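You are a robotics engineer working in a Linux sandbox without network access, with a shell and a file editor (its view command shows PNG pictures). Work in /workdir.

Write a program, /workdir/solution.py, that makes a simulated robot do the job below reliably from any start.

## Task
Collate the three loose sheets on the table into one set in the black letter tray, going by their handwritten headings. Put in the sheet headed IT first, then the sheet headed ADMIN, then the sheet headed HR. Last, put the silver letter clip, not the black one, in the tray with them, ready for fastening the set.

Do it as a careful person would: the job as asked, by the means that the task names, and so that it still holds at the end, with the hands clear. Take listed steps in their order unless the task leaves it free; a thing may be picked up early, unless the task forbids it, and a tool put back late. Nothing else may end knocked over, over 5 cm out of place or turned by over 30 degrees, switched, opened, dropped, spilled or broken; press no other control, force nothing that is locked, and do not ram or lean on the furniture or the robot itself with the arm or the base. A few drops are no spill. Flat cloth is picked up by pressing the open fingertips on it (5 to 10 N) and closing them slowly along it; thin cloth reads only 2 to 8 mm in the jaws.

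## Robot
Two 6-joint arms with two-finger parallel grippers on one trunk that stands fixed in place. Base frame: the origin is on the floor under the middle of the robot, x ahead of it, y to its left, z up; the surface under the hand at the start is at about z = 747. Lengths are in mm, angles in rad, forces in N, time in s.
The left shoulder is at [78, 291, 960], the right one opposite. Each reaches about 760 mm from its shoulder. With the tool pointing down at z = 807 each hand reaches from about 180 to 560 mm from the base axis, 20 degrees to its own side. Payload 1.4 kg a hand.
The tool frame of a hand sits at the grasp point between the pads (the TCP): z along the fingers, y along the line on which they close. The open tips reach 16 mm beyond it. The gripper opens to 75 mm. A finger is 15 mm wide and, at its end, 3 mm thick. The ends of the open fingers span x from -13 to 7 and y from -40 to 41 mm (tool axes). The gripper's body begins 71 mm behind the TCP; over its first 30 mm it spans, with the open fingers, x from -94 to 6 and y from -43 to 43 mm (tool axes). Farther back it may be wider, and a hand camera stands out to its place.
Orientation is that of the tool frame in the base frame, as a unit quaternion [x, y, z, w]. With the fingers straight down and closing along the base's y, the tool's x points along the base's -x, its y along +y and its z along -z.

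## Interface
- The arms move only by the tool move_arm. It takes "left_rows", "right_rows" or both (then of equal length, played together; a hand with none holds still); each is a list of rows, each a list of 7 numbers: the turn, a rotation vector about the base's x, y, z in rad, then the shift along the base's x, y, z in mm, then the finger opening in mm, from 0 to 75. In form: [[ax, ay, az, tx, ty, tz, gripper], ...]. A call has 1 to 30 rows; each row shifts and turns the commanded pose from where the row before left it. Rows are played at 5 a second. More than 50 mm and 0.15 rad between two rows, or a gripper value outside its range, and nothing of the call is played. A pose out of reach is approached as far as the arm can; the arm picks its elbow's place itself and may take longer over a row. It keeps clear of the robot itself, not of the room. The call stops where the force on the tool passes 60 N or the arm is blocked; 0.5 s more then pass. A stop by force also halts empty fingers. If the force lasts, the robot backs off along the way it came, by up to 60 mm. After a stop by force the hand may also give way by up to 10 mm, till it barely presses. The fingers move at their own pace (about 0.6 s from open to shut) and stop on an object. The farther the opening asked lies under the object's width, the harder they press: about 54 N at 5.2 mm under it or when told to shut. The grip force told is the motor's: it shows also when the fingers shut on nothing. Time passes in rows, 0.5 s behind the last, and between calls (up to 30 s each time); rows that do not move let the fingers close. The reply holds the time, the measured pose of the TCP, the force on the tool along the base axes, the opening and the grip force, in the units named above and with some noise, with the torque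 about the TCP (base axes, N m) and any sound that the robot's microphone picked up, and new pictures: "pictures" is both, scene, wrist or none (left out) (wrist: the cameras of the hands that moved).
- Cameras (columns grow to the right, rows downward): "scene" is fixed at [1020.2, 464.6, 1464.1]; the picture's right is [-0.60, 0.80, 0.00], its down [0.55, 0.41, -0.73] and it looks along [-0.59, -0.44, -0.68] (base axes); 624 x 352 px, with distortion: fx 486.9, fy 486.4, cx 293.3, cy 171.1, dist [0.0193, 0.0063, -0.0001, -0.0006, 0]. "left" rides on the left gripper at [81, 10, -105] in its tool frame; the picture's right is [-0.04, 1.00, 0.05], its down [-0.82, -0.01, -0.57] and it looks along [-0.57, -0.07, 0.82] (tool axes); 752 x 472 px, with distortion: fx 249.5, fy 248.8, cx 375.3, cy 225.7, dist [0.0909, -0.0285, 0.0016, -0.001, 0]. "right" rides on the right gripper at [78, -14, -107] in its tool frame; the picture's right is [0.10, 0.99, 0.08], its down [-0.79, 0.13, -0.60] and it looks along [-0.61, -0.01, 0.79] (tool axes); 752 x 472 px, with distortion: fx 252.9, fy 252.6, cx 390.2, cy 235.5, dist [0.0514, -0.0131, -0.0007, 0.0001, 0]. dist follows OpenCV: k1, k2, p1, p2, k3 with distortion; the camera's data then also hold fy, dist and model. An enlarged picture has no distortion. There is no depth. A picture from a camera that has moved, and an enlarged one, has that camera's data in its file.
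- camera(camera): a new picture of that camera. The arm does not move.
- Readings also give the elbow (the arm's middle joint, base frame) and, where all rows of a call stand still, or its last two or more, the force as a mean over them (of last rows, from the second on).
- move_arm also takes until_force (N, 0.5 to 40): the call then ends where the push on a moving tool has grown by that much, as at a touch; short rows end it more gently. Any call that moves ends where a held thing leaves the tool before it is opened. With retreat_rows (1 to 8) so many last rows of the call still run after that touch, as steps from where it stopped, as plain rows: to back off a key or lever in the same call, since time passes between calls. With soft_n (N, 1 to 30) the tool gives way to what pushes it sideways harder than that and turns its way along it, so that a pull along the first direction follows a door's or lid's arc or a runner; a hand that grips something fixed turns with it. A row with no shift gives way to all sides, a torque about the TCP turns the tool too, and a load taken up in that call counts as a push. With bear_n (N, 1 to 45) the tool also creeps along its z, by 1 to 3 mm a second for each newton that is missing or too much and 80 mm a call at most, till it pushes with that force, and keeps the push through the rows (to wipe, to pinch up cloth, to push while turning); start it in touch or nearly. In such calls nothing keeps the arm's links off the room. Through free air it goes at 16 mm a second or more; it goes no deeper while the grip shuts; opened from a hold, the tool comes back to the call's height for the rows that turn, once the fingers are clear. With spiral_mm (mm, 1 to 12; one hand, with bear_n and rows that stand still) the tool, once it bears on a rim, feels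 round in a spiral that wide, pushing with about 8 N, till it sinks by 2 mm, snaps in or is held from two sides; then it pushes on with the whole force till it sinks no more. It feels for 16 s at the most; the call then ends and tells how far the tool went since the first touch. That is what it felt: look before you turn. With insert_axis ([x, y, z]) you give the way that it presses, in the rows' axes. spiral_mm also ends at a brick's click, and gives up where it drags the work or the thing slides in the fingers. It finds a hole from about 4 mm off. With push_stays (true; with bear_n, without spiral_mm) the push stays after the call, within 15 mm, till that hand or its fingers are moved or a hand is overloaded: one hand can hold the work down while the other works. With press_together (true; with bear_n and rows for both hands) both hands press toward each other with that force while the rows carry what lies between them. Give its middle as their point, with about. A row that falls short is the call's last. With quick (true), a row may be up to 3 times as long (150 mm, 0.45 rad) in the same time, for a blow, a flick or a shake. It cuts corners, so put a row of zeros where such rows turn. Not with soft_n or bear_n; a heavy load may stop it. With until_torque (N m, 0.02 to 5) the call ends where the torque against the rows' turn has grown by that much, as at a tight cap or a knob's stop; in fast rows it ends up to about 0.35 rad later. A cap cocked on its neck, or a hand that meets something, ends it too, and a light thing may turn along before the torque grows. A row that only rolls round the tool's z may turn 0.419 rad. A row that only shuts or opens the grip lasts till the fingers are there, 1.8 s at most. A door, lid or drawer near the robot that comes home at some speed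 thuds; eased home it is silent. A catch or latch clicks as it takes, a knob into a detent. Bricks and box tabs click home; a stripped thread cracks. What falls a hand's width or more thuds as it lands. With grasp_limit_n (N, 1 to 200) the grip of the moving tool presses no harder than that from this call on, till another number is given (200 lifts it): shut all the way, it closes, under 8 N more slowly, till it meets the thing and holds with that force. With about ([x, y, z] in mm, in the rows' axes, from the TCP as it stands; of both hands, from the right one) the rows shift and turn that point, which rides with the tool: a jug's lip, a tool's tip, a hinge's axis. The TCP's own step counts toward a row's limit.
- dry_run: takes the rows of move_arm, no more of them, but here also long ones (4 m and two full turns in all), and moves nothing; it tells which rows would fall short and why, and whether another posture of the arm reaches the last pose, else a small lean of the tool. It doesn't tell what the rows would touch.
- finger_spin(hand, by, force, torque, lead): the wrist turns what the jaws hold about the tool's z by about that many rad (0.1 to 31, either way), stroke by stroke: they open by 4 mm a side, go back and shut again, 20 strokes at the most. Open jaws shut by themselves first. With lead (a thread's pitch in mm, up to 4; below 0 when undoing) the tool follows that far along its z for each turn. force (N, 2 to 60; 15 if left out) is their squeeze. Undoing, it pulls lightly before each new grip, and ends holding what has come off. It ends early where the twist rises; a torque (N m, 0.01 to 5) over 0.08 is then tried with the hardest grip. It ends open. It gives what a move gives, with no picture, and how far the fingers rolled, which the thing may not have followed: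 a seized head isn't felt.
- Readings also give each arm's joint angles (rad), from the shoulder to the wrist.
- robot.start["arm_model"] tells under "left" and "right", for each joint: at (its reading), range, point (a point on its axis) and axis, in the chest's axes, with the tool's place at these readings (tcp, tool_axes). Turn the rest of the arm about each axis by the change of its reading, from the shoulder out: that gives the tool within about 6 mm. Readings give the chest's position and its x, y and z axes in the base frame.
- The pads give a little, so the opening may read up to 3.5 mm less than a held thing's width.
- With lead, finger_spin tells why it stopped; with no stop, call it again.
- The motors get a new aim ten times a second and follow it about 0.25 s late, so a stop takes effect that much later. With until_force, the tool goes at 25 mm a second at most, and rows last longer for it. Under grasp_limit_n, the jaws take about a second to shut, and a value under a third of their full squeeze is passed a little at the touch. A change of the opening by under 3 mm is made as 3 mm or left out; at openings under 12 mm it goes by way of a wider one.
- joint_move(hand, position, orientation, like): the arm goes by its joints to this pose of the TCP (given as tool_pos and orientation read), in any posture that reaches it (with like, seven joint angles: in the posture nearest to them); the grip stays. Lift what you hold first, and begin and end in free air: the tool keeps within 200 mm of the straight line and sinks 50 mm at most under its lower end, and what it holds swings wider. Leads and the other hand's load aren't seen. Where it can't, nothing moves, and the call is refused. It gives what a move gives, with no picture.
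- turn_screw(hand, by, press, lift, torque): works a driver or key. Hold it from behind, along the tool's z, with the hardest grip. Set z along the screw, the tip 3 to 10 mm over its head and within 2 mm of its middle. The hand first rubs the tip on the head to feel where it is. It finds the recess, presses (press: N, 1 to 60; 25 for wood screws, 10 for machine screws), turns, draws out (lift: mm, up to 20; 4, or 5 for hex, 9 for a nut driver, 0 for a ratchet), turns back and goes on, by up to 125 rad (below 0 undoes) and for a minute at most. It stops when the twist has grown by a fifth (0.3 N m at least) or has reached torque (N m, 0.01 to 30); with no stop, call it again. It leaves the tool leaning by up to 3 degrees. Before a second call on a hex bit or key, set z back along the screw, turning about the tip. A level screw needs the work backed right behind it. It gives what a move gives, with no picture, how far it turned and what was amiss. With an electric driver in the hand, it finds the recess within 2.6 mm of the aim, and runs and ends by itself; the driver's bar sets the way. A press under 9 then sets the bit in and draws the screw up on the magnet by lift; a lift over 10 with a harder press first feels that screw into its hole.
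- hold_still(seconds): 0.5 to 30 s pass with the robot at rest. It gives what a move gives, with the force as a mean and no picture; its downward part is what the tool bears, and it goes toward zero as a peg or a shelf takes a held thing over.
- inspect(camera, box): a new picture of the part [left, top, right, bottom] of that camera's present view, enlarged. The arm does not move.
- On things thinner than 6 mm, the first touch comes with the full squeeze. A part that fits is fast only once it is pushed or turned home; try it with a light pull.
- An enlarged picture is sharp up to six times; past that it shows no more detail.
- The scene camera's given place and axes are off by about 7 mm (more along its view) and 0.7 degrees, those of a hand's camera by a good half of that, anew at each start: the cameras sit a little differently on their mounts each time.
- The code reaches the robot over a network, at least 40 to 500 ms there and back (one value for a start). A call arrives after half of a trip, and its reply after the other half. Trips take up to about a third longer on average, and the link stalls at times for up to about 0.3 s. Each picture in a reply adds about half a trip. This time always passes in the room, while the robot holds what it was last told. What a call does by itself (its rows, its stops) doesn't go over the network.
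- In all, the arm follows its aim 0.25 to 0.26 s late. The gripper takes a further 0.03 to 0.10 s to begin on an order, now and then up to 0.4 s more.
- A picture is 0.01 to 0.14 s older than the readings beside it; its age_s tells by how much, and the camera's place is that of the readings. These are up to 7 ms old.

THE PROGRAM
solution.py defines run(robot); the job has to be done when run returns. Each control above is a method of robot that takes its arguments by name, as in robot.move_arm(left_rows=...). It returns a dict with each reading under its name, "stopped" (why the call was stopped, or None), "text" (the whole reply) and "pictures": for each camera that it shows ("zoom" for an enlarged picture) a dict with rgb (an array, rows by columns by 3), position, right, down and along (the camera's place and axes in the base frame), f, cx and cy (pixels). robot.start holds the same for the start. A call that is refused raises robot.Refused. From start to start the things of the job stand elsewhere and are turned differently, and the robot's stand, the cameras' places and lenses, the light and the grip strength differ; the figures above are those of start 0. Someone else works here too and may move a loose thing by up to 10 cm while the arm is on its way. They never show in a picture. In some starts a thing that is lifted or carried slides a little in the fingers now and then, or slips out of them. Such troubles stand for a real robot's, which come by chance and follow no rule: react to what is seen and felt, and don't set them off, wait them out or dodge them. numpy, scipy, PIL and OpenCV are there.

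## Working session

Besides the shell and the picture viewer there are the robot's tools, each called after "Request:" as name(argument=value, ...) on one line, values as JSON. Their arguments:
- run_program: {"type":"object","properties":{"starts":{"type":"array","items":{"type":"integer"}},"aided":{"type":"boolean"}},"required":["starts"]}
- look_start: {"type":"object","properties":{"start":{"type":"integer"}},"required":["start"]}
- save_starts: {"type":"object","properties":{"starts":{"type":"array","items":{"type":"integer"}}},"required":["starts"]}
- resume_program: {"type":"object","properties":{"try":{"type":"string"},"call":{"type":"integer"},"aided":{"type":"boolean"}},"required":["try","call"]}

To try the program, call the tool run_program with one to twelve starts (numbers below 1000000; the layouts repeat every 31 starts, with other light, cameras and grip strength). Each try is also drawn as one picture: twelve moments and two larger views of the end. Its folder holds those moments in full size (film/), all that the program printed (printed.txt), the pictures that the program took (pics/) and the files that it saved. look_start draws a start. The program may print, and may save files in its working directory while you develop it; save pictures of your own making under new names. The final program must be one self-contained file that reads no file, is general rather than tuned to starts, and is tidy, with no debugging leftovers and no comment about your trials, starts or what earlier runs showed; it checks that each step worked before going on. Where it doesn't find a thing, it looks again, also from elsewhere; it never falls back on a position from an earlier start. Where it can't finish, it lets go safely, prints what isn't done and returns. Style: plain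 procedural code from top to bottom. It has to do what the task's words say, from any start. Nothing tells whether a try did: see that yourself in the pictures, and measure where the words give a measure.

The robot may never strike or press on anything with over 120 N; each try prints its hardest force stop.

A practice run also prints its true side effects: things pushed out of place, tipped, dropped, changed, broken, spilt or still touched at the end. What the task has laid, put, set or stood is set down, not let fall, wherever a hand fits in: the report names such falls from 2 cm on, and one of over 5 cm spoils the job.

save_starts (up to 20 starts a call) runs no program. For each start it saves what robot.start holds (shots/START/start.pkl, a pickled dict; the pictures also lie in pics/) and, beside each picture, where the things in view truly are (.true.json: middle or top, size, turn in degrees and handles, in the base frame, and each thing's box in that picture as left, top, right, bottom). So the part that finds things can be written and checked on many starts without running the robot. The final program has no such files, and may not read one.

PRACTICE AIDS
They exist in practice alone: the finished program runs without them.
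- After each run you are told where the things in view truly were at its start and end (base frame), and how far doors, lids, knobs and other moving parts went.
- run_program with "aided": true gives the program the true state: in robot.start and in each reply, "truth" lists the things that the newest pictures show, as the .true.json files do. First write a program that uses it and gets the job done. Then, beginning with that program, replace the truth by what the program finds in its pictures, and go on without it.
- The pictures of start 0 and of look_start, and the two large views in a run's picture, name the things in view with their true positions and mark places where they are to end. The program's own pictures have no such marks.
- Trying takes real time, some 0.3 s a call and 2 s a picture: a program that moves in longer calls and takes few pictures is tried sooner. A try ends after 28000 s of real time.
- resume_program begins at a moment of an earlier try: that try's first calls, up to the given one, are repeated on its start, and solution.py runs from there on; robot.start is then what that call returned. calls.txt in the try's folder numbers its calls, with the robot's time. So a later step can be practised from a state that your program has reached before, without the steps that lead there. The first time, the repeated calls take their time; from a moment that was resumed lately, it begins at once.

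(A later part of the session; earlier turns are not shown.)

```bash
cd /workdir && cat build.sh && wc -l src/* && cat src/p6_clip.py
```

```text
#!/bin/sh
cd /workdir; cat src/p*.py > solution.py
[ "$1" = final ] || cat dev/trace.py >> solution.py
python -m pyflakes solution.py 2>/dev/null; python -c "import ast;ast.parse(open('solution.py').read())"
  220 src/p1_vision.py
  190 src/p2_find.py
  210 src/p3_arm.py
  132 src/p4_job.py
  228 src/p5_sheets.py
  201 src/p6_clip.py
 1181 total


# ---------------------------------------------------------------- the clip

CLIP_FIT = 0.4      # the least fit of a clip's shape in a hand's view
SILVER = 0.27       # the least shine of polished metal, against the table's brightness


def find_clip(hand, world):
    """The silver clip. The scene camera shows where to look; without it, the shape has to be beyond doubt."""
    for number in ROUNDS[hand["side"]]:
        go_to_lookout(hand, number)
        scene, view = sight(hand, world)
        things = [thing for source, least in ((scene, 0.25), (view, 0.56))
                  for thing in find_clips(source, world, SHOULDER[hand["side"]] + [400, 0], 370) if thing["fit"] > least]
        clips = [fit_clip(view, thing["pose"], [25, 25, 0, np.pi, 0]) for thing in things]
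        clips = [clip for clip in clips if clip["fit"] > CLIP_FIT and clip["shine"] > SILVER
                 and flatten(view, ground_of(view, world), clip["pose"], (20, 20), 2, 10).mean() < 0.88]
        if clips:
            return max(clips, key=lambda clip: clip["fit"] + 0.3 * clip["shine"])
    raise Setback("the silver clip is not to be seen")


def clip_near(hand, world, clip):
    """The clip as the hand over it sees it. There it may mirror the black gripper, so only its shape counts."""
    view = look(hand)
    clips = [fit_clip(view, clip["pose"], [20, 20, 0, 0.3, 0]), *find_clips(view, world, clip["pose"], 150)]
    found = max(clips, key=lambda found: found["fit"] - np.linalg.norm(found["pose"][:2] - clip["pose"][:2]) / 1000)
    if found["fit"] < CLIP_FIT or np.linalg.norm(found["pose"][:2] - clip["pose"][:2]) > 45:
        raise Setback("the clip is no longer where it was seen")
    return found


def clip_grasp(hand, clip):
    """The tool's yaw and tilt for a grip on the ends of the clip's barrel.

    The tool leans only along the clip, so that both fingertips get down to what it lies on.
    """
    outward = bearing(hand, clip["pose"])[1]
    yaw = outward + wrap(clip["pose"][3] - outward, np.pi)
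    beyond = clip["pose"][:3] + 27 * axes(outward)[0] + 25 * UP
    return yaw, next((tilt for tilt in np.arange(0, 0.4, 0.05) if in_reach(hand, (beyond, attitude(yaw, tilt)))), 0.4)


def depth_in_tray(world, clip):
    """How far inside the tray's walls the clip lies."""
    tray = world["tray"]["pose"]
    return min((TRAY * tray[4] - abs(to_own(tray, clip["pose"][:3])))[:2])


def awkward(hand, world, clip):
    """Whether the camera of a tool that leans far, or the open fingers, could meet the tray."""
    return clip_grasp(hand, clip)[1] > 0.37 or abs(depth_in_tray(world, clip)) < 48


def draw_clip_nearer(hand, world, clip):
    """Slides the clip to the free space left of the tray, with a fingertip on its back."""
    def over(height):
        """With the gripper's body on the side away from the tray."""
        back = to_base(clip["pose"], [-5, 0, height])
        yaw = bearing(hand, back)[1]
        return tip_at(back + 8 * axes(yaw)[0], attitude(yaw - 0.3, max(tilt_for(hand, back) + 0.05, 0.4), -np.pi / 2))

    move(hand, over(170), over(120), opening=0)
    clip = clip_near(hand, world, clip)
    move(hand, over(60))
    clip = clip_near(hand, world, clip)
    move(hand, over(60))
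    settle(hand, over(36), within=4)
    touch_down(hand, 14)
    tray = world["tray"]["pose"]
    x, y, _ = to_own(tray, clip["pose"][:3])
    past_corner = x + y > (TRAY[0] + TRAY[1]) * tray[4] + 60
    way = to_base(tray, [60 if past_corner else x, 300, 0]) - clip["pose"][:3]
    nudge(hand, way * min(1, max(90, bearing(hand, clip["pose"])[0] - 440) / np.linalg.norm(way)))
    press(hand, -14)
    nudge(hand, 30 * UP, pace=5)
    stand_aside(hand)
    watch(hand["robot"], world)
    put_tray_back(hand, world)


def take_clip(hand, world, clip):
    """Grips the clip from above. The wrist has play, so the hand looks again until it stands right over the clip."""
    def above(height, turn):
        return to_base(clip["pose"], [-7, 0, height]) - turn.apply([-3, 0, 14]), turn

    for _ in range(3):
        if awkward(hand, world, clip):
            draw_clip_nearer(hand, world, clip)
            clip = find_clip(hand, world)
    for heights in ((170, 125), (75,)):
        turn = attitude(*clip_grasp(hand, clip))
        move(hand, *(above(height, turn) for height in heights), opening=75)
        clip = clip_near(hand, world, clip)
    for _ in range(4):
        settle(hand, above(40, attitude_of(hand)))
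        clip = clip_near(hand, world, clip)
        if np.linalg.norm((above(40, attitude_of(hand))[0] - place_of(hand))[:2]) < 5:
            break
    settle(hand, above(12, attitude_of(hand)))
    touch_down(hand, -3)
    grip(hand, 0)
    check_grip(hand, "clip")


def set_clip_down(hand, point):
    """Carries the clip over this point of a surface, sets it down by touch and lets go."""
    _, closing, fingers = attitude_of(hand).as_matrix().T
    swing = bearing(hand, point)[1] - bearing(hand, place_of(hand))[1]
    turn = attitude(np.arctan2(-closing[0], closing[1]) + swing, max(np.linalg.norm(fingers[:2]) - 0.2, 0))
    move(hand, (np.r_[point[:2], place_of(hand)[2]], turn), pace=20)
    check_grip(hand, "clip")
    settle(hand, (point + 36 * UP, turn), within=5)
    touch_down(hand, 0)
    grip(hand, hand["width"] + 16)
    nudge(hand, attitude_of(hand).apply([0, 0, -50]))


def clear_corner(hand, world, sheet):
    """Moves the clip aside if it lies where the hand has to come down beside the sheet's corner."""
    def in_the_way(point, margin):
        x, y = to_own(sheet["pose"], point)[:2] - SHEET
        return x < 95 + margin and y < 150 + margin and (y > -65 - margin or x < 30 + margin)

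    clip = find_clip(hand, world)
    if in_the_way(clip["pose"][:3], 0):
        spots = [clip["pose"][:3] + [x, y, 0] for x in range(-200, 201, 20) for y in range(-200, 201, 20)]
        spots = [spot for spot in spots if not in_the_way(spot, 30) and spot[0] > 300
                 and to_own(world["tray"]["pose"], spot)[1] > 240]
        spot = min(spots, key=lambda spot: np.linalg.norm(spot - clip["pose"][:3]) + 500 * tilt_for(hand, spot))
        take_clip(hand, world, clip)
        nudge(hand, 30 * UP)
        set_clip_down(hand, spot)
        rise(hand, spot[2] + 180)


def add_clip(hands, world):
    hand, tray = hands["left"], world["tray"]["pose"]
    stand_aside(hands["right"])
    clip = find_clip(hand, world)
    if depth_in_tray(world, clip) > 0 and awkward(hand, world, clip):
        print("The clip has fallen into the tray where the fingers cannot take it again.")
        return
    take_clip(hand, world, clip)
    rise(hand, tray[2] + TRAY[2] * tray[4] + 65)
    watch(hand["robot"], world)
    set_clip_down(hand, to_base(tray, [-40, 20, 6]))
    if depth_in_tray(world, find_clip(hand, world)) < 0:
        raise Setback("the clip does not lie in the tray")
    put_tray_back(hand, world)


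# ---------------------------------------------------------------- the job

def let_go(hand, world):
    """Lowers and releases what the hand holds, backs it out along its fingers and takes it aside."""
    refusals = (Setback, hand["robot"].Refused)
    low = world["tray"]["pose"][2] + TRAY[2] * world["tray"]["pose"][4] + 35
    if hand["opening"] == 0 and hand["width"] >= LEAST_WIDTH["sheet"]:
        with suppress(*refusals):
            nudge(hand, min(0, low - place_of(hand)[2]) * UP)
            if hand["width"] > 10:
                touch_down(hand, 0)
        with suppress(*refusals):
            grip(hand, hand["width"] + 25)
    with suppress(*refusals):
        if place_of(hand)[2] < low + 20:
            nudge(hand, attitude_of(hand).apply([0, 0, -60]))
    with suppress(*refusals):
        stand_aside(hand)


def attempt(hands, world, step, *arguments):
    """Whether the step works within a few tries."""
    for _ in range(4):
        try:
            step(hands, world, *arguments)
            return True
        except (Setback, hands["left"]["robot"].Refused) as setback:
            print("Setback:", setback)
            for hand in hands.values():
                let_go(hand, world)
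    return False


def run(robot):
    hands = {side: new_hand(robot, side) for side in ("left", "right")}
    try:
        world = survey(robot, hands)
    except (Setback, robot.Refused) as setback:
        print(f"Nothing is done: {setback}.")
        return
    steps = [(f"the sheet headed {heading}", file_sheet, heading) for heading in HEADINGS]
    steps.append(("the silver clip", add_clip))
    while steps and attempt(hands, world, *steps[0][1:]):
        print(f"In the tray: {steps.pop(0)[0]}.")
    for hand in hands.values():
        let_go(hand, world)
    if steps:
        print(f"Not done, not in the tray: {', '.join(step[0] for step in steps)}.")
```

```bash
cd /workdir && cat src/p2_find.py
```

```text
# ---------------------------------------------------------------- finding things

LOOSE = np.array([40, 40, 0, 0.3, 0])               # spread of a thing that may have moved
HAND_ERROR = np.array([0.06] * 3 + [7.0] * 3)       # spread of a hand's error
SCENE_ERROR = np.array([0.012] * 3 + [8.0] * 3)     # and of the scene camera's


def shown(views, thing):
    """The share of the thing's outline that the best of the views shows."""
    return max(agreement(view, thing["kind"], thing["pose"][None], 6)[0] for view in views)


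def bare(view, thing):
    """The share of the thing's outline inside which the view shows the bare table."""
    points, outward, _, seen = outline(thing["kind"], thing["pose"][None], camera_of(view)[0], 15)
    return sample(view["table"] * (1 - view["dim"]), project(view, points - 5 * outward)[seen]).mean()


def search(views, kind, middle, reach, count=4000):
    def score(poses, gap):
        return sum(agreement(view, kind, poses, gap) for view in views)
    return dict(kind=kind, pose=anneal(score, np.array(middle, float), reach, count))


def loosened(things):
    return [(thing["pose"], thing["pose"].copy(), LOOSE) for thing in things]


def aim_view(view, things):
    """Turns the view's camera until the things lie where the picture shows them."""
    def score(turns, gap):
        return sum(agreement(view, thing["kind"], thing["pose"][None], gap, turns) for thing in things)
    view["error"][:3] += anneal(score, np.zeros(3), [0.2] * 3, 3000)


def region(view, corners):
    """The mask of the pixels that the hull of these corners covers."""
    steps = np.linspace(0, 1, 12)[:, None, None, None]
    pixels = project(view, (corners[:, None] * steps + corners * (1 - steps)).reshape(-1, 3))
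    mask = np.zeros(view["light"].shape, np.uint8)
    cv2.fillConvexPoly(mask, cv2.convexHull(np.int32(np.clip(pixels, -3000, 3000))), 1)
    return mask > 0


def corners_of(pose, half, heights=(0,)):
    return to_base(pose, [(i * half[0], j * half[1], z) for i in (-1, 1) for j in (-1, 1) for z in heights])


def region_of(view, thing):
    size = TRAY * thing["pose"][4] + 4 if thing["kind"] == "tray" else np.r_[SHEET + 6, 0]
    return region(view, corners_of(thing["pose"], size, (0, size[2])))


def without(view, things):
    """The view with no paper where these things are."""
    paper = view["paper"]
    for thing in things:
        paper = paper * ~region_of(view, thing)
    return dict(view, paper=paper)


def find_sheets(views, world, side):
    """The sheets on the table to this side of the tray, also those that lie partly under others."""
    table, sign = world["table"]["pose"], 1 if side == "left" else -1
    middle = to_base(table, [300, to_own(table, world["tray"]["pose"][:3])[1] + sign * 330, 0])
    sheets = []
    for _ in HEADINGS:
        rest = [without(view, [world["tray"], *sheets]) for view in views]
        sheet = search(rest, "sheet", [*middle, table[3], 1], [280, 210, 0, np.pi / 2, 0], 12000)
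        if shown(rest, sheet) < 0.2:
            break
        refine([(view, [sheet]) for view in views], loosened([sheet]))
        sheet["pose"][3] = table[3] + wrap(sheet["pose"][3] - table[3], np.pi)
        sheets.append(sheet)
    return sheets


def flatten(view, image, pose, half, step, height=0):
    """The image as seen from straight above a pose: rows run toward its near end, columns to its right."""
    x, y = np.meshgrid(np.arange(half[0], -half[0], -step), np.arange(half[1], -half[1], -step), indexing="ij")
    pixels = project(view, to_base(pose, np.stack([x, y, 0 * x + height], -1))).astype(np.float32)
    return cv2.remap(image, pixels, None, cv2.INTER_LINEAR)


# ---------------------------------------------------------------- headings

LEGIBLE = {word: 0.83 - 0.026 * len(word) for word in HEADINGS}     # short words match by chance more easily
STROKES = {     # block capitals, one unit high
    "A": [[(0, 0), (0.35, 1), (0.7, 0)], [(0.12, 0.35), (0.58, 0.35)]],
    "D": [[(0, 0), (0, 1), (0.35, 0.92), (0.6, 0.65), (0.6, 0.35), (0.35, 0.08), (0, 0)]],
    "H": [[(0, 0), (0, 1)], [(0.55, 0), (0.55, 1)], [(0, 0.5), (0.55, 0.5)]],
    "I": [[(0.07, 0), (0.07, 1)]],
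    "M": [[(0, 0), (0.05, 1), (0.36, 0.4), (0.68, 1), (0.72, 0)]],
    "N": [[(0.08, 0), (0.08, 1), (0.66, 0), (0.66, 1)]],
    "R": [[(0, 0), (0, 1), (0.4, 1), (0.58, 0.85), (0.5, 0.62), (0, 0.48), (0.6, 0)]],
    "T": [[(0.05, 1), (1.05, 1)], [(0.55, 1), (0.55, 0)]],
}


def write_word(word, height, stretch, slant, rise):
    """The word in one of many hands, at a pixel a millimetre, with the blank paper that sets it off from print."""
    strokes, left = [], 0
    for letter in word:
        strokes += [np.array(stroke) + [left, 0] for stroke in STROKES[letter]]
        left = np.vstack(strokes)[:, 0].max() + 0.2
    strokes = [stroke @ [[stretch, -rise * stretch], [slant, -1]] * height for stroke in strokes]
    low, high = np.vstack(strokes).min(0) - (16, 9), np.vstack(strokes).max(0) + (16, 9)
    image = np.zeros(np.int32(high - low)[::-1], np.uint8)
    cv2.polylines(image, [np.int32((stroke - low) * 16) for stroke in strokes], False, 255, 1, cv2.LINE_AA, 4)
    return cv2.GaussianBlur(image.astype(np.float32), (0, 0), 1.5)


def ink_of(view, pose):
    """How much darker than the paper round it each square millimetre of the sheet is."""
    page = flatten(view, view["picture"]["rgb"][..., 1:].mean(-1).astype(np.float32), pose, SHEET - 2, 0.5)
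    page = cv2.resize(page, None, fx=0.5, fy=0.5, interpolation=cv2.INTER_AREA) + 1
    blank = cv2.medianBlur(np.uint8(np.clip(page, 1, 255)), 15).astype(np.float32)
    lit = cv2.erode(np.uint8(blank > 0.45 * np.percentile(blank, 80)), np.ones((7, 7)))
    return np.float32(ramp(1 - page / blank, 0.03, 0.2) * lit)


def heading_scores(view, pose):
    """How well each heading matches the writing at either end of the sheet, either way up."""
    ink = cv2.GaussianBlur(np.pad(ink_of(view, pose), [(12, 12), (20, 20)]), (0, 0), 1.5)
    ink += RANDOM.normal(0, 0.02, ink.shape).astype(np.float32)     # blank paper matches nothing
    ends = [ink[:68], ink[-68:], ink[:68][::-1, ::-1].copy(), ink[-68:][::-1, ::-1].copy()]
    hands = list(itertools.product((17, 19, 21.5, 24), (0.8, 0.88, 0.95, 1.02, 1.12), (0, 0.25), (-0.12, 0, 0.12)))
    return {word: max(cv2.matchTemplate(end, written, cv2.TM_CCOEFF_NORMED).max()
                      for written in (write_word(word, *hand) for hand in hands) for end in ends)
            for word in HEADINGS}


# ---------------------------------------------------------------- the clip
# Its own x runs from the jaws to the handles. Polished metal takes on any colour, so its edges are matched.

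def clip_edges():
    x, y, z = np.eye(3)
    lines = [[(-24, -25, 2), (-24, 25, 2), (-8, 25, 17), (-8, -25, 17), (-24, -25, 2)],
             [(-8, 24, 12), (6, 24, 10), (6, 17, 10)], [(-8, -24, 12), (6, -24, 10), (6, -17, 10)],
             [(-8, 17, 17), (12, 17, 25), (19, 12, 28), (22, 4, 29), (22, -4, 29), (19, -12, 28), (12, -17, 25), (-8, -17, 17)]]
    edges = []
    for line in lines:
        for start, end in zip(np.array(line[:-1]), np.array(line[1:])):
            edges.append((start, end, np.cross(end - start, z), np.zeros(3)))
    return edges


def clip_agreement(view, poses, gap):
    points, across, along, _ = outline("clip", poses, camera_of(view)[0], 4)
    votes = 0
    for direction, weight in ((across, 1.0), (along, -0.5)):
        one, other = project(view, points - gap * direction), project(view, points + gap * direction)
        step = np.hypot(sample(view["light"], one) - sample(view["light"], other),
                        sample(view["blue"], one) - sample(view["blue"], other))
        votes = votes + weight * np.tanh(step / 0.3)
    return votes.mean(-1)


def fit_clip(view, middle, reach):
    pose = anneal(lambda poses, gap: clip_agreement(view, poses, 1.5 + gap / 8), np.array(middle, float), reach, 6000)
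    face = flatten(view, np.exp(view["light"]), pose, (20, 16), 1, 17)
    return dict(kind="clip", pose=pose, fit=clip_agreement(view, pose[None], 2)[0], shine=np.percentile(face, 90))


def ground_of(view, world):
    """The mask of the table, the sheets and the tray, without what lies on them."""
    tray = world["tray"]["pose"]
    ground = np.maximum(view["table"], region_of(view, world["tray"]))
    size = TRAY * tray[4]
    inside = region(view, corners_of(tray, SHEET - 8, (6,))) & region(view, corners_of(tray, size - 12, (size[2],)))
    if view["paper"][inside].sum() > inside.sum() / 2:
        ground[inside] = (view["paper"] * (view["light"] > np.median(view["light"][inside]) - 0.4))[inside]
    for sheet in world["sheets"]["left"] + world["sheets"]["right"]:
        ground = np.maximum(ground, region_of(view, sheet) * (1 - view["dark"]))
    return np.float32(ground)


def find_clips(view, world, middle, half):
    """The clip-sized things round a place, on the table or on paper, each with how well the clip's shape fits."""
    area = np.array([*middle[:2], world["table"]["pose"][2], 0, 1])
    blobs = np.uint8(flatten(view, ground_of(view, world), area, (half, half), 2, 10) < 0.5)
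    _, _, boxes, middles = cv2.connectedComponentsWithStats(cv2.morphologyEx(blobs, cv2.MORPH_OPEN, np.ones((4, 4))))
    clips = []
    for (_, _, width, height, size), (column, row) in zip(boxes[1:], middles[1:]):
        if 500 < 4 * size < 5000 and 2 * max(width, height) < 100:
            place = to_base(area, [half - 2 * row, half - 2 * column, 0])
            clips.append(fit_clip(view, [*place, 0, 1], [15, 15, 0, np.pi, 0]))
    return clips
```

```bash
cd /workdir && ls runs | tail -20; ls runs/040_start1007 runs/040_start1007/pics; cat runs/040_start1007/printed.txt
```

```text
039_start341
039_start349
039_start354
039_start355
039_start361
039_start362
039_start367
039_start368
040_start1004
040_start1005
040_start1006
040_start1007
040_start1008
040_start1009
040_start1010
040_start1011
040_start1012
040_start1013
040_start1014
040_start1015
runs/040_start1007:
calls.txt
film
film.png
pics
printed.txt
solution.py

runs/040_start1007/pics:
000_left.json
000_left.png
000_right.json
000_right.png
000_scene.json
000_scene.png
004_scene.json
004_scene.png
005_left.json
005_left.png
006_right.json
006_right.png
009_scene.json
009_scene.png
010_left.json
010_left.png
011_zoom.json
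011_zoom.png
012_zoom.json
012_zoom.png
017_scene.json
017_scene.png
018_left.json
018_left.png
021_scene.json
021_scene.png
022_left.json
022_left.png
024_scene.json
024_scene.png
025_left.json
025_left.png
049_scene.json
049_scene.png
060_scene.json
060_scene.png
061_left.json
061_left.png
064_scene.json
064_scene.png
065_left.json
065_left.png
079_scene.json
079_scene.png
081_scene.json
081_scene.png
082_right.json
082_right.png
083_zoom.json
083_zoom.png
084_zoom.json
084_zoom.png
086_zoom.json
086_zoom.png
087_zoom.json
087_zoom.png
091_scene.json
091_scene.png
092_right.json
092_right.png
094_scene.json
094_scene.png
095_right.json
095_right.png
119_scene.json
119_scene.png
120_right.json
120_right.png
123_scene.json
123_scene.png
124_right.json
124_right.png
144_scene.json
144_scene.png
145_right.json
145_right.png
147_scene.json
147_scene.png
148_right.json
148_right.png
159_scene.json
159_scene.png
161_scene.json
161_scene.png
162_left.json
162_left.png
175_scene.json
175_scene.png
186_scene.json
186_scene.png
187_right.json
187_right.png
189_scene.json
189_scene.png
190_right.json
190_right.png
191_zoom.json
191_zoom.png
192_zoom.json
192_zoom.png
195_scene.json
195_scene.png
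196_right.json
196_right.png
198_scene.json
198_scene.png
199_right.json
199_right.png
220_scene.json
220_scene.png
221_right.json
221_right.png
223_scene.json
223_scene.png
224_right.json
224_right.png
241_scene.json
241_scene.png
242_right.json
242_right.png
244_scene.json
244_scene.png
245_right.json
245_right.png
256_scene.json
256_scene.png
267_scene.json
267_scene.png
268_right.json
268_right.png
271_scene.json
271_scene.png
272_left.json
272_left.png
274_left.json
274_left.png
276_left.json
276_left.png
278_left.json
278_left.png
286_scene.json
286_scene.png
287_left.json
287_left.png
289_scene.json
289_scene.png
290_left.json
290_left.png
292_scene.json
292_scene.png
293_left.json
293_left.png
298_scene.json
298_scene.png
299_left.json
299_left.png
301_scene.json
301_scene.png
302_left.json
302_left.png
304_scene.json
304_scene.png
305_left.json
305_left.png
310_scene.json
310_scene.png
311_left.json
311_left.png
313_scene.json
313_scene.png
314_left.json
314_left.png
316_scene.json
316_scene.png
317_left.json
317_left.png
In the tray: the sheet headed IT.
In the tray: the sheet headed ADMIN.
In the tray: the sheet headed HR.
Setback: the clip is no longer where it was seen
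Setback: the silver clip is not to be seen
Setback: the silver clip is not to be seen
Setback: the silver clip is not to be seen
Not done, not in the tray: the silver clip.
```

```bash
cd /workdir && cat src/p4_job.py; cat dev/m2.py; python dev/m2.py v/a.png 2 752 runs/040_start1007/pics/{286_scene,287_left,289_scene,290_left,292_scene,293_left}.png
```

```text
# ---------------------------------------------------------------- looking round
# The world is a dict with the tray and its place, the table's front edge, the sheets on either side of the tray and
# the scene camera's error. That camera tells what has moved; a hand's camera then tells the hand's error.

LOOKOUTS = {    # x, y, z, yaw and tilt of the tool
    "left": [(390, 350, 1000, -1.5, 0.0), (300, 180, 1020, 0.6, 0.15), (330, 380, 1020, 0.3, 0.2)],
    "right": [(370, -370, 1030, 1.4, 0.1), (500, -270, 1020, 1.4, 0.35), (380, -250, 1020, 0.1, 0.2)],
}
ROUNDS = {"left": (2, 0, 1), "right": (0, 1, 2)}    # the lookouts, from the one where the hand stands aside


def landmarks(world):
    return [world["tray"], world["table"], *world["sheets"]["left"], *world["sheets"]["right"]]


def go_to_lookout(hand, number):
    *place, yaw, tilt = LOOKOUTS[hand["side"]][number]
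    rise(hand, TABLE_HEIGHT + 180)
    take_posture(hand, "lookout")
    move(hand, (np.array(place, float), attitude(yaw, tilt)), opening=0)


def stand_aside(hand):
    go_to_lookout(hand, ROUNDS[hand["side"]][0])


def adjust(views, world):
    """Fits the views' errors and the things' poses together, with the table's height and the tray's size."""
    tray, *others = landmarks(world)
    free = [(view["error"], np.zeros(6), SCENE_ERROR if view["camera"] == "scene" else HAND_ERROR) for view in views]
    free.append((tray["pose"], np.r_[tray["pose"][:2], TABLE_HEIGHT, tray["pose"][3:]], LOOSE + [0, 0, 8, 0, 0.1]))
    refine([(view, landmarks(world)) for view in views], free + loosened(others), (12, 8, 5, 4))


def read_world(views):
    """The world as these views show it, or None if they do not show the tray and the table's edge."""
    tray = search(views[:1], "tray", [500, 50, TABLE_HEIGHT, 0, 1.08], [200, 280, 0, np.pi / 2, 0.14], 20000)
    world = dict(tray=tray, scene_error=views[0]["error"])
    for used in (views[:1], views):
        for view in used[1:]:
            aim_view(view, landmarks(world))
            adjust([views[0], view], world)
        front = [*to_base(tray["pose"], [-300, 0, 0]), tray["pose"][3], 1]
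        world["table"] = search(used, "table", front, [100, 100, 0, 0.4, 0])
        world["sheets"] = {side: find_sheets(used, world, side) for side in SHOULDER}
        adjust(used, world)
    return world if shown(views, tray) > 0.45 and shown(views, world["table"]) > 0.25 else None


def survey(robot, hands):
    for number in range(3):
        for hand in hands.values():
            go_to_lookout(hand, number)
        world = read_world([look_across(robot, np.zeros(6)), *map(look, hands.values())])
        if world:
            return dict(world, tray_place=world["tray"]["pose"].copy())
    raise Setback("the letter tray is not to be seen")


def follow(view, world, thing):
    """Finds the thing anew if the view shows that it has left its place."""
    view = without(view, [other for other in landmarks(world) if other is not thing and other["kind"] != "table"])
    if bare(view, thing) > 0.06 or shown([view], thing) < 0.3:
        found = search([view], thing["kind"], thing["pose"], [130, 130, 0, 0.6, 0], 8000)
        gone = bare(view, found) < bare(view, thing) - 0.06
        if shown([view], found) > (0.3 if gone else 0.65):
            refine([(view, [found])], loosened([found]))
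            thing["pose"][:] = found["pose"]
    refine([(view, [thing])], [(thing["pose"], thing["pose"].copy(), LOOSE / 10)], (5, 3))


def watch(robot, world, *sheets):
    """Takes a picture with the scene camera, and follows the tray and these sheets in it."""
    scene = look_across(robot, world["scene_error"])
    for thing in (world["tray"], *sheets):
        follow(scene, world, thing)
    if bare(scene, world["tray"]) > 0.4:
        raise Setback("the letter tray is no longer to be seen")
    return scene


def fit_hand(hand, world, views, sheets):
    """Fits the hand's error and the poses of these sheets to the scene camera's view and the hand's."""
    scene, view = views
    free = [(view["error"], np.zeros(6), HAND_ERROR), *loosened(sheets)]
    refine([(view, landmarks(world)), (scene, sheets)], free, (16, 10, 6, 4))
    hand["error"][:] = view["error"]


def sight(hand, world, *sheets):
    """Looks with the scene camera and the hand's, and brings the hand's error and these sheets up to date."""
    views = [watch(hand["robot"], world, *sheets), look(hand)]
    aim_view(views[1], landmarks(world))
    fit_hand(hand, world, views, sheets)
    if any(shown(views, sheet) < 0.15 for sheet in sheets):
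        raise Setback("the sheet is no longer where it was seen")
    return views


def look_over(hand, world, number):
    """Finds the sheets on the hand's side anew, from this lookout."""
    go_to_lookout(hand, number)
    scene = watch(hand["robot"], world)
    world["sheets"][hand["side"]] = find_sheets([scene], world, hand["side"])
    views = [scene, look(hand)]
    aim_view(views[1], landmarks(world))
    fit_hand(hand, world, views, world["sheets"][hand["side"]])
    world["sheets"][hand["side"]] = find_sheets(views, world, hand["side"])
    fit_hand(hand, world, views, world["sheets"][hand["side"]])
    return views


def read_heading(robot, views, pose):
    """The heading that these views show best on a sheet at this pose, or None, and how clearly."""
    closer = [look_closely(robot, view, corners_of(pose, SHEET)) for view in views]
    scores = [item for view in closer if view for item in heading_scores(view, pose).items()]
    return max([(None, 0), *((word, score - LEGIBLE[word]) for word, score in scores)], key=lambda item: item[1])


def find_headed(hands, world, heading):
    """The sheet with this heading, and the hand on its side of the tray."""
    sides = sorted(hands, key=lambda side: not world["sheets"][side])
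    for number, side in itertools.product(range(3), sides):
        hand = hands[side]
        views = look_over(hand, world, number)
        readings = [(*read_heading(hand["robot"], views, sheet["pose"]), sheet) for sheet in world["sheets"][side]]
        readings = [(score, sheet) for word, score, sheet in readings if word == heading]
        if readings:
            return hand, max(readings, key=lambda reading: reading[0])[1]
    raise Setback(f"no sheet headed {heading} is to be seen")
import sys,cv2,numpy as np
sys.path.insert(0,'/workdir/dev')
from mont import mont
out=sys.argv[1];cols=int(sys.argv[2]);W=int(sys.argv[3]);fs=sys.argv[4:]
ims=[]
for f in fs:
    i=cv2.imread(f);s=W/i.shape[1];i=cv2.resize(i,None,fx=s,fy=s,interpolation=cv2.INTER_AREA if s<1 else cv2.INTER_CUBIC)
    ims.append((255*(np.clip(i/max(np.percentile(i,99.5),1),0,1))**.7).astype(np.uint8))
cv2.imwrite(out,mont(ims,cols,[f.replace('runs/','').replace('pics/','').replace('.png','') for f in fs]))
```

```bash
cd /workdir && cat src/p3_arm.py; cat dev/trace.py
```

```text
# ---------------------------------------------------------------- the hands
# A hand is a dict with its newest readings and its error. The error changes with the arm's
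# posture, so it is kept by the posture's name. All aims are true poses, not readings.

SHOULDER = {"left": np.array([60.0, 300.0]), "right": np.array([60.0, -300.0])}     # the first joints' axes
JOINTS = [0, 1, 3, 4, 5, 6]                         # those of the arm's model that turn
LOWER_MARGIN = [0.1, 0.1, 0.5, 0.1, 0.33, 0.1]      # from their limits, and from a straight elbow or wrist
UPPER_MARGIN = [0.1, 0.1, 0.1, 0.12, 0.33, 0.1]
LEAST_WIDTH = {"sheet": 0.7, "tray": 1.5, "clip": 44.0}     # that the shut fingers read on these things


class Setback(Exception):
    """A step has not worked."""


def read(hand, reply):
    side = hand["side"]
    hand.update(tcp=np.array(reply[side + "_tool_pos"]), turn=Rotation.from_quat(reply[side + "_orientation"]),
                width=reply[side + "_width"], angles=np.array(reply[side + "_joint angles"])[JOINTS])


def new_hand(robot, side):
    hand = dict(robot=robot, side=side, opening=robot.start[side + "_width"], error=np.zeros(6), errors={})
    hand["model"] = {name: np.array(values) for name, values in robot.start["arm_model"][side].items()}
    hand["chest"] = np.array(robot.start["chest position"])
    read(hand, robot.start)
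    return hand


def tool_at(hand, angles):
    """The tool's place and its rotation matrix at these joint angles."""
    model = hand["model"]
    turns = Rotation.from_rotvec(model["axis"][JOINTS] * (angles - model["at"][JOINTS])[:, None]).as_matrix()
    place, frame = model["tcp"], model["tool_axes"].T
    for turn, point in zip(turns[::-1], model["point"][JOINTS][::-1]):
        place, frame = turn @ (place - point) + point, turn @ frame
    return hand["chest"] + place, frame


def reachable(hand, aims):
    """For each of these aims in turn, the nearest that the arm can take. The attitude gives way first."""
    def misfit(angles, place, frame):
        there, turned = tool_at(hand, angles)
        return np.r_[there - place, 25 * (turned - frame).ravel()]

    low, high = hand["model"]["range"][JOINTS].T + [LOWER_MARGIN, np.negative(UPPER_MARGIN)]
    shift, turn = hand["error"][3:], Rotation.from_rotvec(hand["error"][:3])
    angles, nearest = np.clip(hand["angles"], low, high), []
    for aim in aims:
        angles = least_squares(misfit, angles, bounds=(low, high), args=(aim[0] - shift, (turn.inv() * aim[1]).as_matrix()),
                               xtol=1e-4, ftol=1e-4).x
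        place, frame = tool_at(hand, angles)
        nearest.append((place + shift, turn * Rotation.from_matrix(frame)))
    return nearest


def in_reach(hand, aim):
    place, turn = reachable(hand, [aim])[0]
    return np.linalg.norm(place - aim[0]) < 2 and (turn * aim[1].inv()).magnitude() < 0.03


def take_posture(hand, name):
    hand["error"] = hand["errors"].setdefault(name, hand["error"].copy())


def attitude(yaw, tilt=0.0, roll=0.0):
    """The tool rolled about its fingers, which point down and by tilt toward yaw."""
    return Rotation.from_euler("ZYZ", [yaw, np.pi - tilt, roll])


def place_of(hand):
    return hand["tcp"] + hand["error"][3:]


def attitude_of(hand):
    return Rotation.from_rotvec(hand["error"][:3]) * hand["turn"]


def tip_at(point, turn, opening=0):
    """The aim that puts the lower fingertip of a leaning tool at this point."""
    return point + turn.apply([0, np.sign(turn.as_matrix()[2, 1]) * (opening / 2 + 3), -16]), turn


def rows_for(shift, turn, pace):
    count = int(max(1, np.ceil(np.linalg.norm(shift) / pace), np.ceil(np.linalg.norm(turn) / 0.12)))
    return [np.r_[turn, shift] / count] * count


def play(hand, rows, opening=None):
    """Plays these rows, and tells whether they were all in reach."""
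    if opening is not None:
        hand["opening"] = opening
    rows = [[*map(float, row), float(np.clip(hand["opening"], 0, 75))] for row in rows]
    for first in range(0, len(rows), 30):
        reply = hand["robot"].move_arm(**{hand["side"] + "_rows": rows[first:first + 30]})
        read(hand, reply)
        if reply["stopped"]:
            raise Setback(f"the {hand['side']} arm was stopped: {reply['stopped']}")
        if "out of reach" in reply["text"]:
            return False
    return True


def move(hand, *aims, opening=None, pace=35):
    """Goes through these aims (place, attitude) by pace millimetres a row, as nearly as the arm can."""
    def rows_between(one, other, pace):
        return rows_for(other[0] - one[0], (other[1] * one[1].inv()).as_rotvec(), pace)

    way = [(place_of(hand), attitude_of(hand))]
    for aim in aims:
        for row in rows_between(way[-1], aim, pace):
            way.append((way[-1][0] + row[3:], Rotation.from_rotvec(row[:3]) * way[-1][1]))
    way[1:] = reachable(hand, way[1:])
    if np.linalg.norm(way[-1][0] - aims[-1][0]) > 15:
        raise Setback(f"a place is out of the {hand['side']} hand's reach")
    for _ in range(3):
        if play(hand, [row for one, other in zip(way, way[1:]) for row in rows_between(one, other, pace + 5)], opening):
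            return
        passed = np.argmin([np.linalg.norm(place - place_of(hand)) for place, _ in way[:-1]])
        way[:passed + 1] = [(place_of(hand), attitude_of(hand))]
    if np.linalg.norm(way[-1][0] - place_of(hand)) > 60:
        raise Setback(f"the {hand['side']} arm does not get any farther")


def settle(hand, aim, pace=15, within=2.5):
    """Goes to an aim and makes up for what the joints' friction leaves of the way."""
    move(hand, aim, pace=pace)
    share = 0.7
    for _ in range(6):
        rest = aim[0] - place_of(hand)
        if np.linalg.norm(rest) < within:
            break
        nudge(hand, share * rest)
        if (aim[0] - place_of(hand)) @ rest < -0.5 * rest @ rest:      # a stretched arm overshoots
            share /= 2
    if np.linalg.norm(aim[0] - place_of(hand)) > 15:
        raise Setback(f"the {hand['side']} hand does not get to where it is needed")


def nudge(hand, shift, pace=10, yaw=0.0, opening=None):
    play(hand, rows_for(shift, yaw * UP, pace), opening)


def grip(hand, opening):
    play(hand, [np.zeros(6)] * 3, opening)


def check_grip(hand, what):
    if hand["width"] < LEAST_WIDTH[what]:
        raise Setback(f"the {what} is not in the fingers")


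def bearing(hand, point):
    """The distance and the yaw of a point from the arm's shoulder."""
    x, y = point[:2] - SHOULDER[hand["side"]]
    return np.hypot(x, y), np.arctan2(y, x)


def tilt_for(hand, point):
    """The least tilt at which the tool reaches this point."""
    return np.clip((bearing(hand, point)[0] - 455) / 250, 0, 1.0)


def press(hand, depth):
    """Moves the aim under a touch. The soft arm gives way upward and outward, so the aim also comes inward."""
    distance, yaw = bearing(hand, hand["tcp"])
    nudge(hand, -depth * (UP + 0.6 * ramp(distance, 300, 550) * axes(yaw)[0]), pace=5)


def touch_down(hand, depth):
    """Goes down in steps until the tool stops following, and leaves the aim this deep under the touch."""
    lag, limit = 0.0, 20.0      # until the tool is under way, its joints may merely stick
    for _ in range(35):
        before = hand["tcp"][2]
        nudge(hand, -3 * UP)
        sunk = before - hand["tcp"][2]
        lag, limit = (lag + 3 - sunk, limit) if sunk < 1.5 else (0.0, 7.0)
        if lag > limit:
            nudge(hand, (7 - min(depth, 7)) * UP)
            press(hand, max(depth, 7) - 7)
            return
    raise Setback("the hand has not met the surface under it")


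def rise(hand, height):
    """Goes straight up to at least this height."""
    if place_of(hand)[2] < height - 10:
        move(hand, (np.r_[place_of(hand)[:2], height], attitude_of(hand)), pace=25)


def look(hand):
    picture = hand["robot"].camera(camera=hand["side"])["pictures"][hand["side"]]
    return dict(make_view(picture, hand["tcp"], hand["error"]), camera=hand["side"])


def look_across(robot, error):
    picture = robot.camera(camera="scene")["pictures"]["scene"]
    return dict(make_view(picture, picture["position"], error), camera="scene")


def look_closely(robot, view, corners):
    """An enlarged view of what lies between these corners, or None if it is out of sight."""
    pixels, size = project(view, corners), view["light"].shape[::-1]
    low, high = np.clip(pixels.min(0) - 4, 0, size), np.clip(pixels.max(0) + 4, 0, size)
    if min(high - low) < 20:
        return None
    reply = robot.inspect(camera=view["camera"], box=[int(value) for value in (*low, *high)])
    return dict(picture=reply["pictures"]["zoom"], tcp=view["tcp"], error=view["error"])


# ---- dev trace
import sys, time, pickle, traceback, functools
np.set_printoptions(precision=1, suppress=True, linewidth=220)
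_S = dict(calls=0, views=[], world=None, t0=None)
def _i(a): return str(np.round(a).astype(int).tolist()).replace(' ', '')
def _e(e): return '(%.1f %.1f %.1f|%d %d %d)' % (*np.degrees(e[:3]), *np.round(e[3:]))
def _p(t): p = t['pose']; return '%s(%.0f,%.0f,%.0f %.1f%s)' % (t['kind'], *p[:3], np.degrees(p[3]), ' s%.3f' % p[4] if t['kind'] == 'tray' else '')
class _Robot:
    def __init__(s, r): s.r = r
    def __getattr__(s, n):
        f = getattr(s.r, n)
        if n in ('start', 'Refused'): return f
        def g(**k):
            r = f(**k); _S['calls'] += 1
            who = '/'.join(x.name for x in traceback.extract_stack()[:-1] if x.name in _NAMES and x.name not in ('play', 'run', 'attempt'))[-46:]
            if n == 'move_arm':
                h = 'left' if 'left_rows' in k else 'right'; R = np.array(k[h + '_rows'])
                print('  ', _S['calls'], who, h[0], _i(R[:, 3:6].sum(0)), '->', np.array(r[h + '_tool_pos']), 'F', _i(r[h + '_force']), 'w', r[h + '_width'], (r['stopped'] or ''), 'SHORT ' + ' '.join(l for l in r['text'].splitlines() if 'short' in l or 'reach' in l) + str(r[h + '_joint angles']) if 'short' in r['text'] or 'reach' in r['text'] else '')
            if n == 'dry_run': print('  ', _S['calls'], who, r['text'][:200])
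            return r
        return g
def _truth(tag):
    if 'truth' not in _S['robot'].start: return
    T = _S['robot'].camera(camera='scene')['truth']; t = [t for t in T if t['name'] in ('letter tray', 'tray')]
    if t: _S["T"] = np.array([*t[0].get('centre', t[0].get('top'))[:2], _S['T'][2] if 'T' in _S else [x for x in t if x['name'] == 'letter tray'][0]['foot_top_z'][0], np.radians(t[0]['yaw'] + 90), 1])
    if 'T' in _S: print('## TRUE', tag, _i(_S['T'][:3]), round(np.degrees(_S['T'][3])), *[_i(to_own(_S['T'], d['own_corners'])) + str(d['lies_open']) for d in T if d['name'] == 'document'], *[(d['centre'], d['yaw'] + 90) for d in T if d['name'] == 'letter clip' and d['centre'][0] < 900])
def _wrap(name, after):
    if name not in globals(): return
    f = globals()[name]
    def g(*a, **k):
        r = f(*a, **k); after(r, *a); return r
    globals()[name] = g
_NAMES = {k for k, v in globals().items() if callable(v) and k[0] != '_'}
def _keep(v, tag, things):
    _S['views'].append(1); n = len(_S['views'])
    pickle.dump(dict(tag=tag, call=_S['calls'], picture=v['picture'], tcp=v['tcp'], error=v['error'], things=things, world=_S['world']), open('view%03d.pkl' % n, 'wb')); return 'v%d' % n
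def _sight(vs, hand, world, *loose):
    _S['world'] = world; who = [x.name for x in traceback.extract_stack() if x.name in _NAMES][-1]
    if loose and not isinstance(loose[0], dict): loose = world['sheets'][hand['side']]; who += ':over'
    print('##', _S['calls'], who, hand['side'][0], *[_keep(v, who, landmarks(world)) for v in vs], _e(vs[1]['error']), ' '.join('%d/%d' % (100 * shown(vs[:1], t), 100 * shown(vs[1:], t)) for t in landmarks(world)), *map(_p, loose))
_wrap('sight', _sight); _wrap('look_over', _sight)
def _world(w, vs):
    _S['world'] = w; L = landmarks(w) if w else []
    print('##', _S['calls'], 'world', *[_keep(v, 'world', L) + _e(v['error']) for v in vs], *[_p(t) + '%.2f' % shown(vs, t) for t in L])
_wrap('read_world', _world)
_follow = follow
def follow(v, w, t):
    a = t['pose'].copy(); b = shown([v], t); _follow(v, w, t)
    if abs(a - t['pose']).max() > 5: print('## MOVED', _keep(v, 'follow', landmarks(w)), _p(t), 'by', _i(to_own(a, t['pose'][:3])[:2]), '%.2f>%.2f' % (b, shown([v], t)))
_wrap('find_clips', lambda r, v, *a: _S.update(last=_keep(v, 'clip', r)))
for _n in ('find_clip', 'clip_near'): _wrap(_n, lambda t, h, *a, n=_n: print('## clips', n, _S['last'], _p(t), 'fit%.2f shine%.2f' % (t['fit'], t['shine']), 'hand', _i(to_own(t['pose'], place_of(h) + attitude_of(h).apply([-3, 0, 14])))))
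_wrap('heading_scores', lambda r, v, pose, *a: print('## heading', _keep(v, 'head', [dict(kind='sheet', pose=pose)]), *['%.2f' % x for x in r.values()]))
for _n in ('survey', 'draw_clip_nearer', 'stroke', 'scoop', 'take_at_edge', 'take_clip', 'file_sheet', 'add_clip'):
    _wrap(_n, lambda r, *a, n=_n: (print('##', _S['calls'], n, 'done cpu', round(time.process_time())), _truth(n)))
_ptb = put_tray_back
def put_tray_back(h, w):
    c = _S['calls']; _ptb(h, w)
    if _S['calls'] > c: print('## put_tray_back done'); _truth('put_tray_back')
_run = run
def run(robot):
    out = sys.stdout; sys.stdout = open('log.txt', 'w', buffering=1); _S['robot'] = _Robot(robot)
    try: _run(_S['robot'])
    except Exception: traceback.print_exc(file=sys.stdout); print(traceback.format_exc()[-300:], file=out)
```

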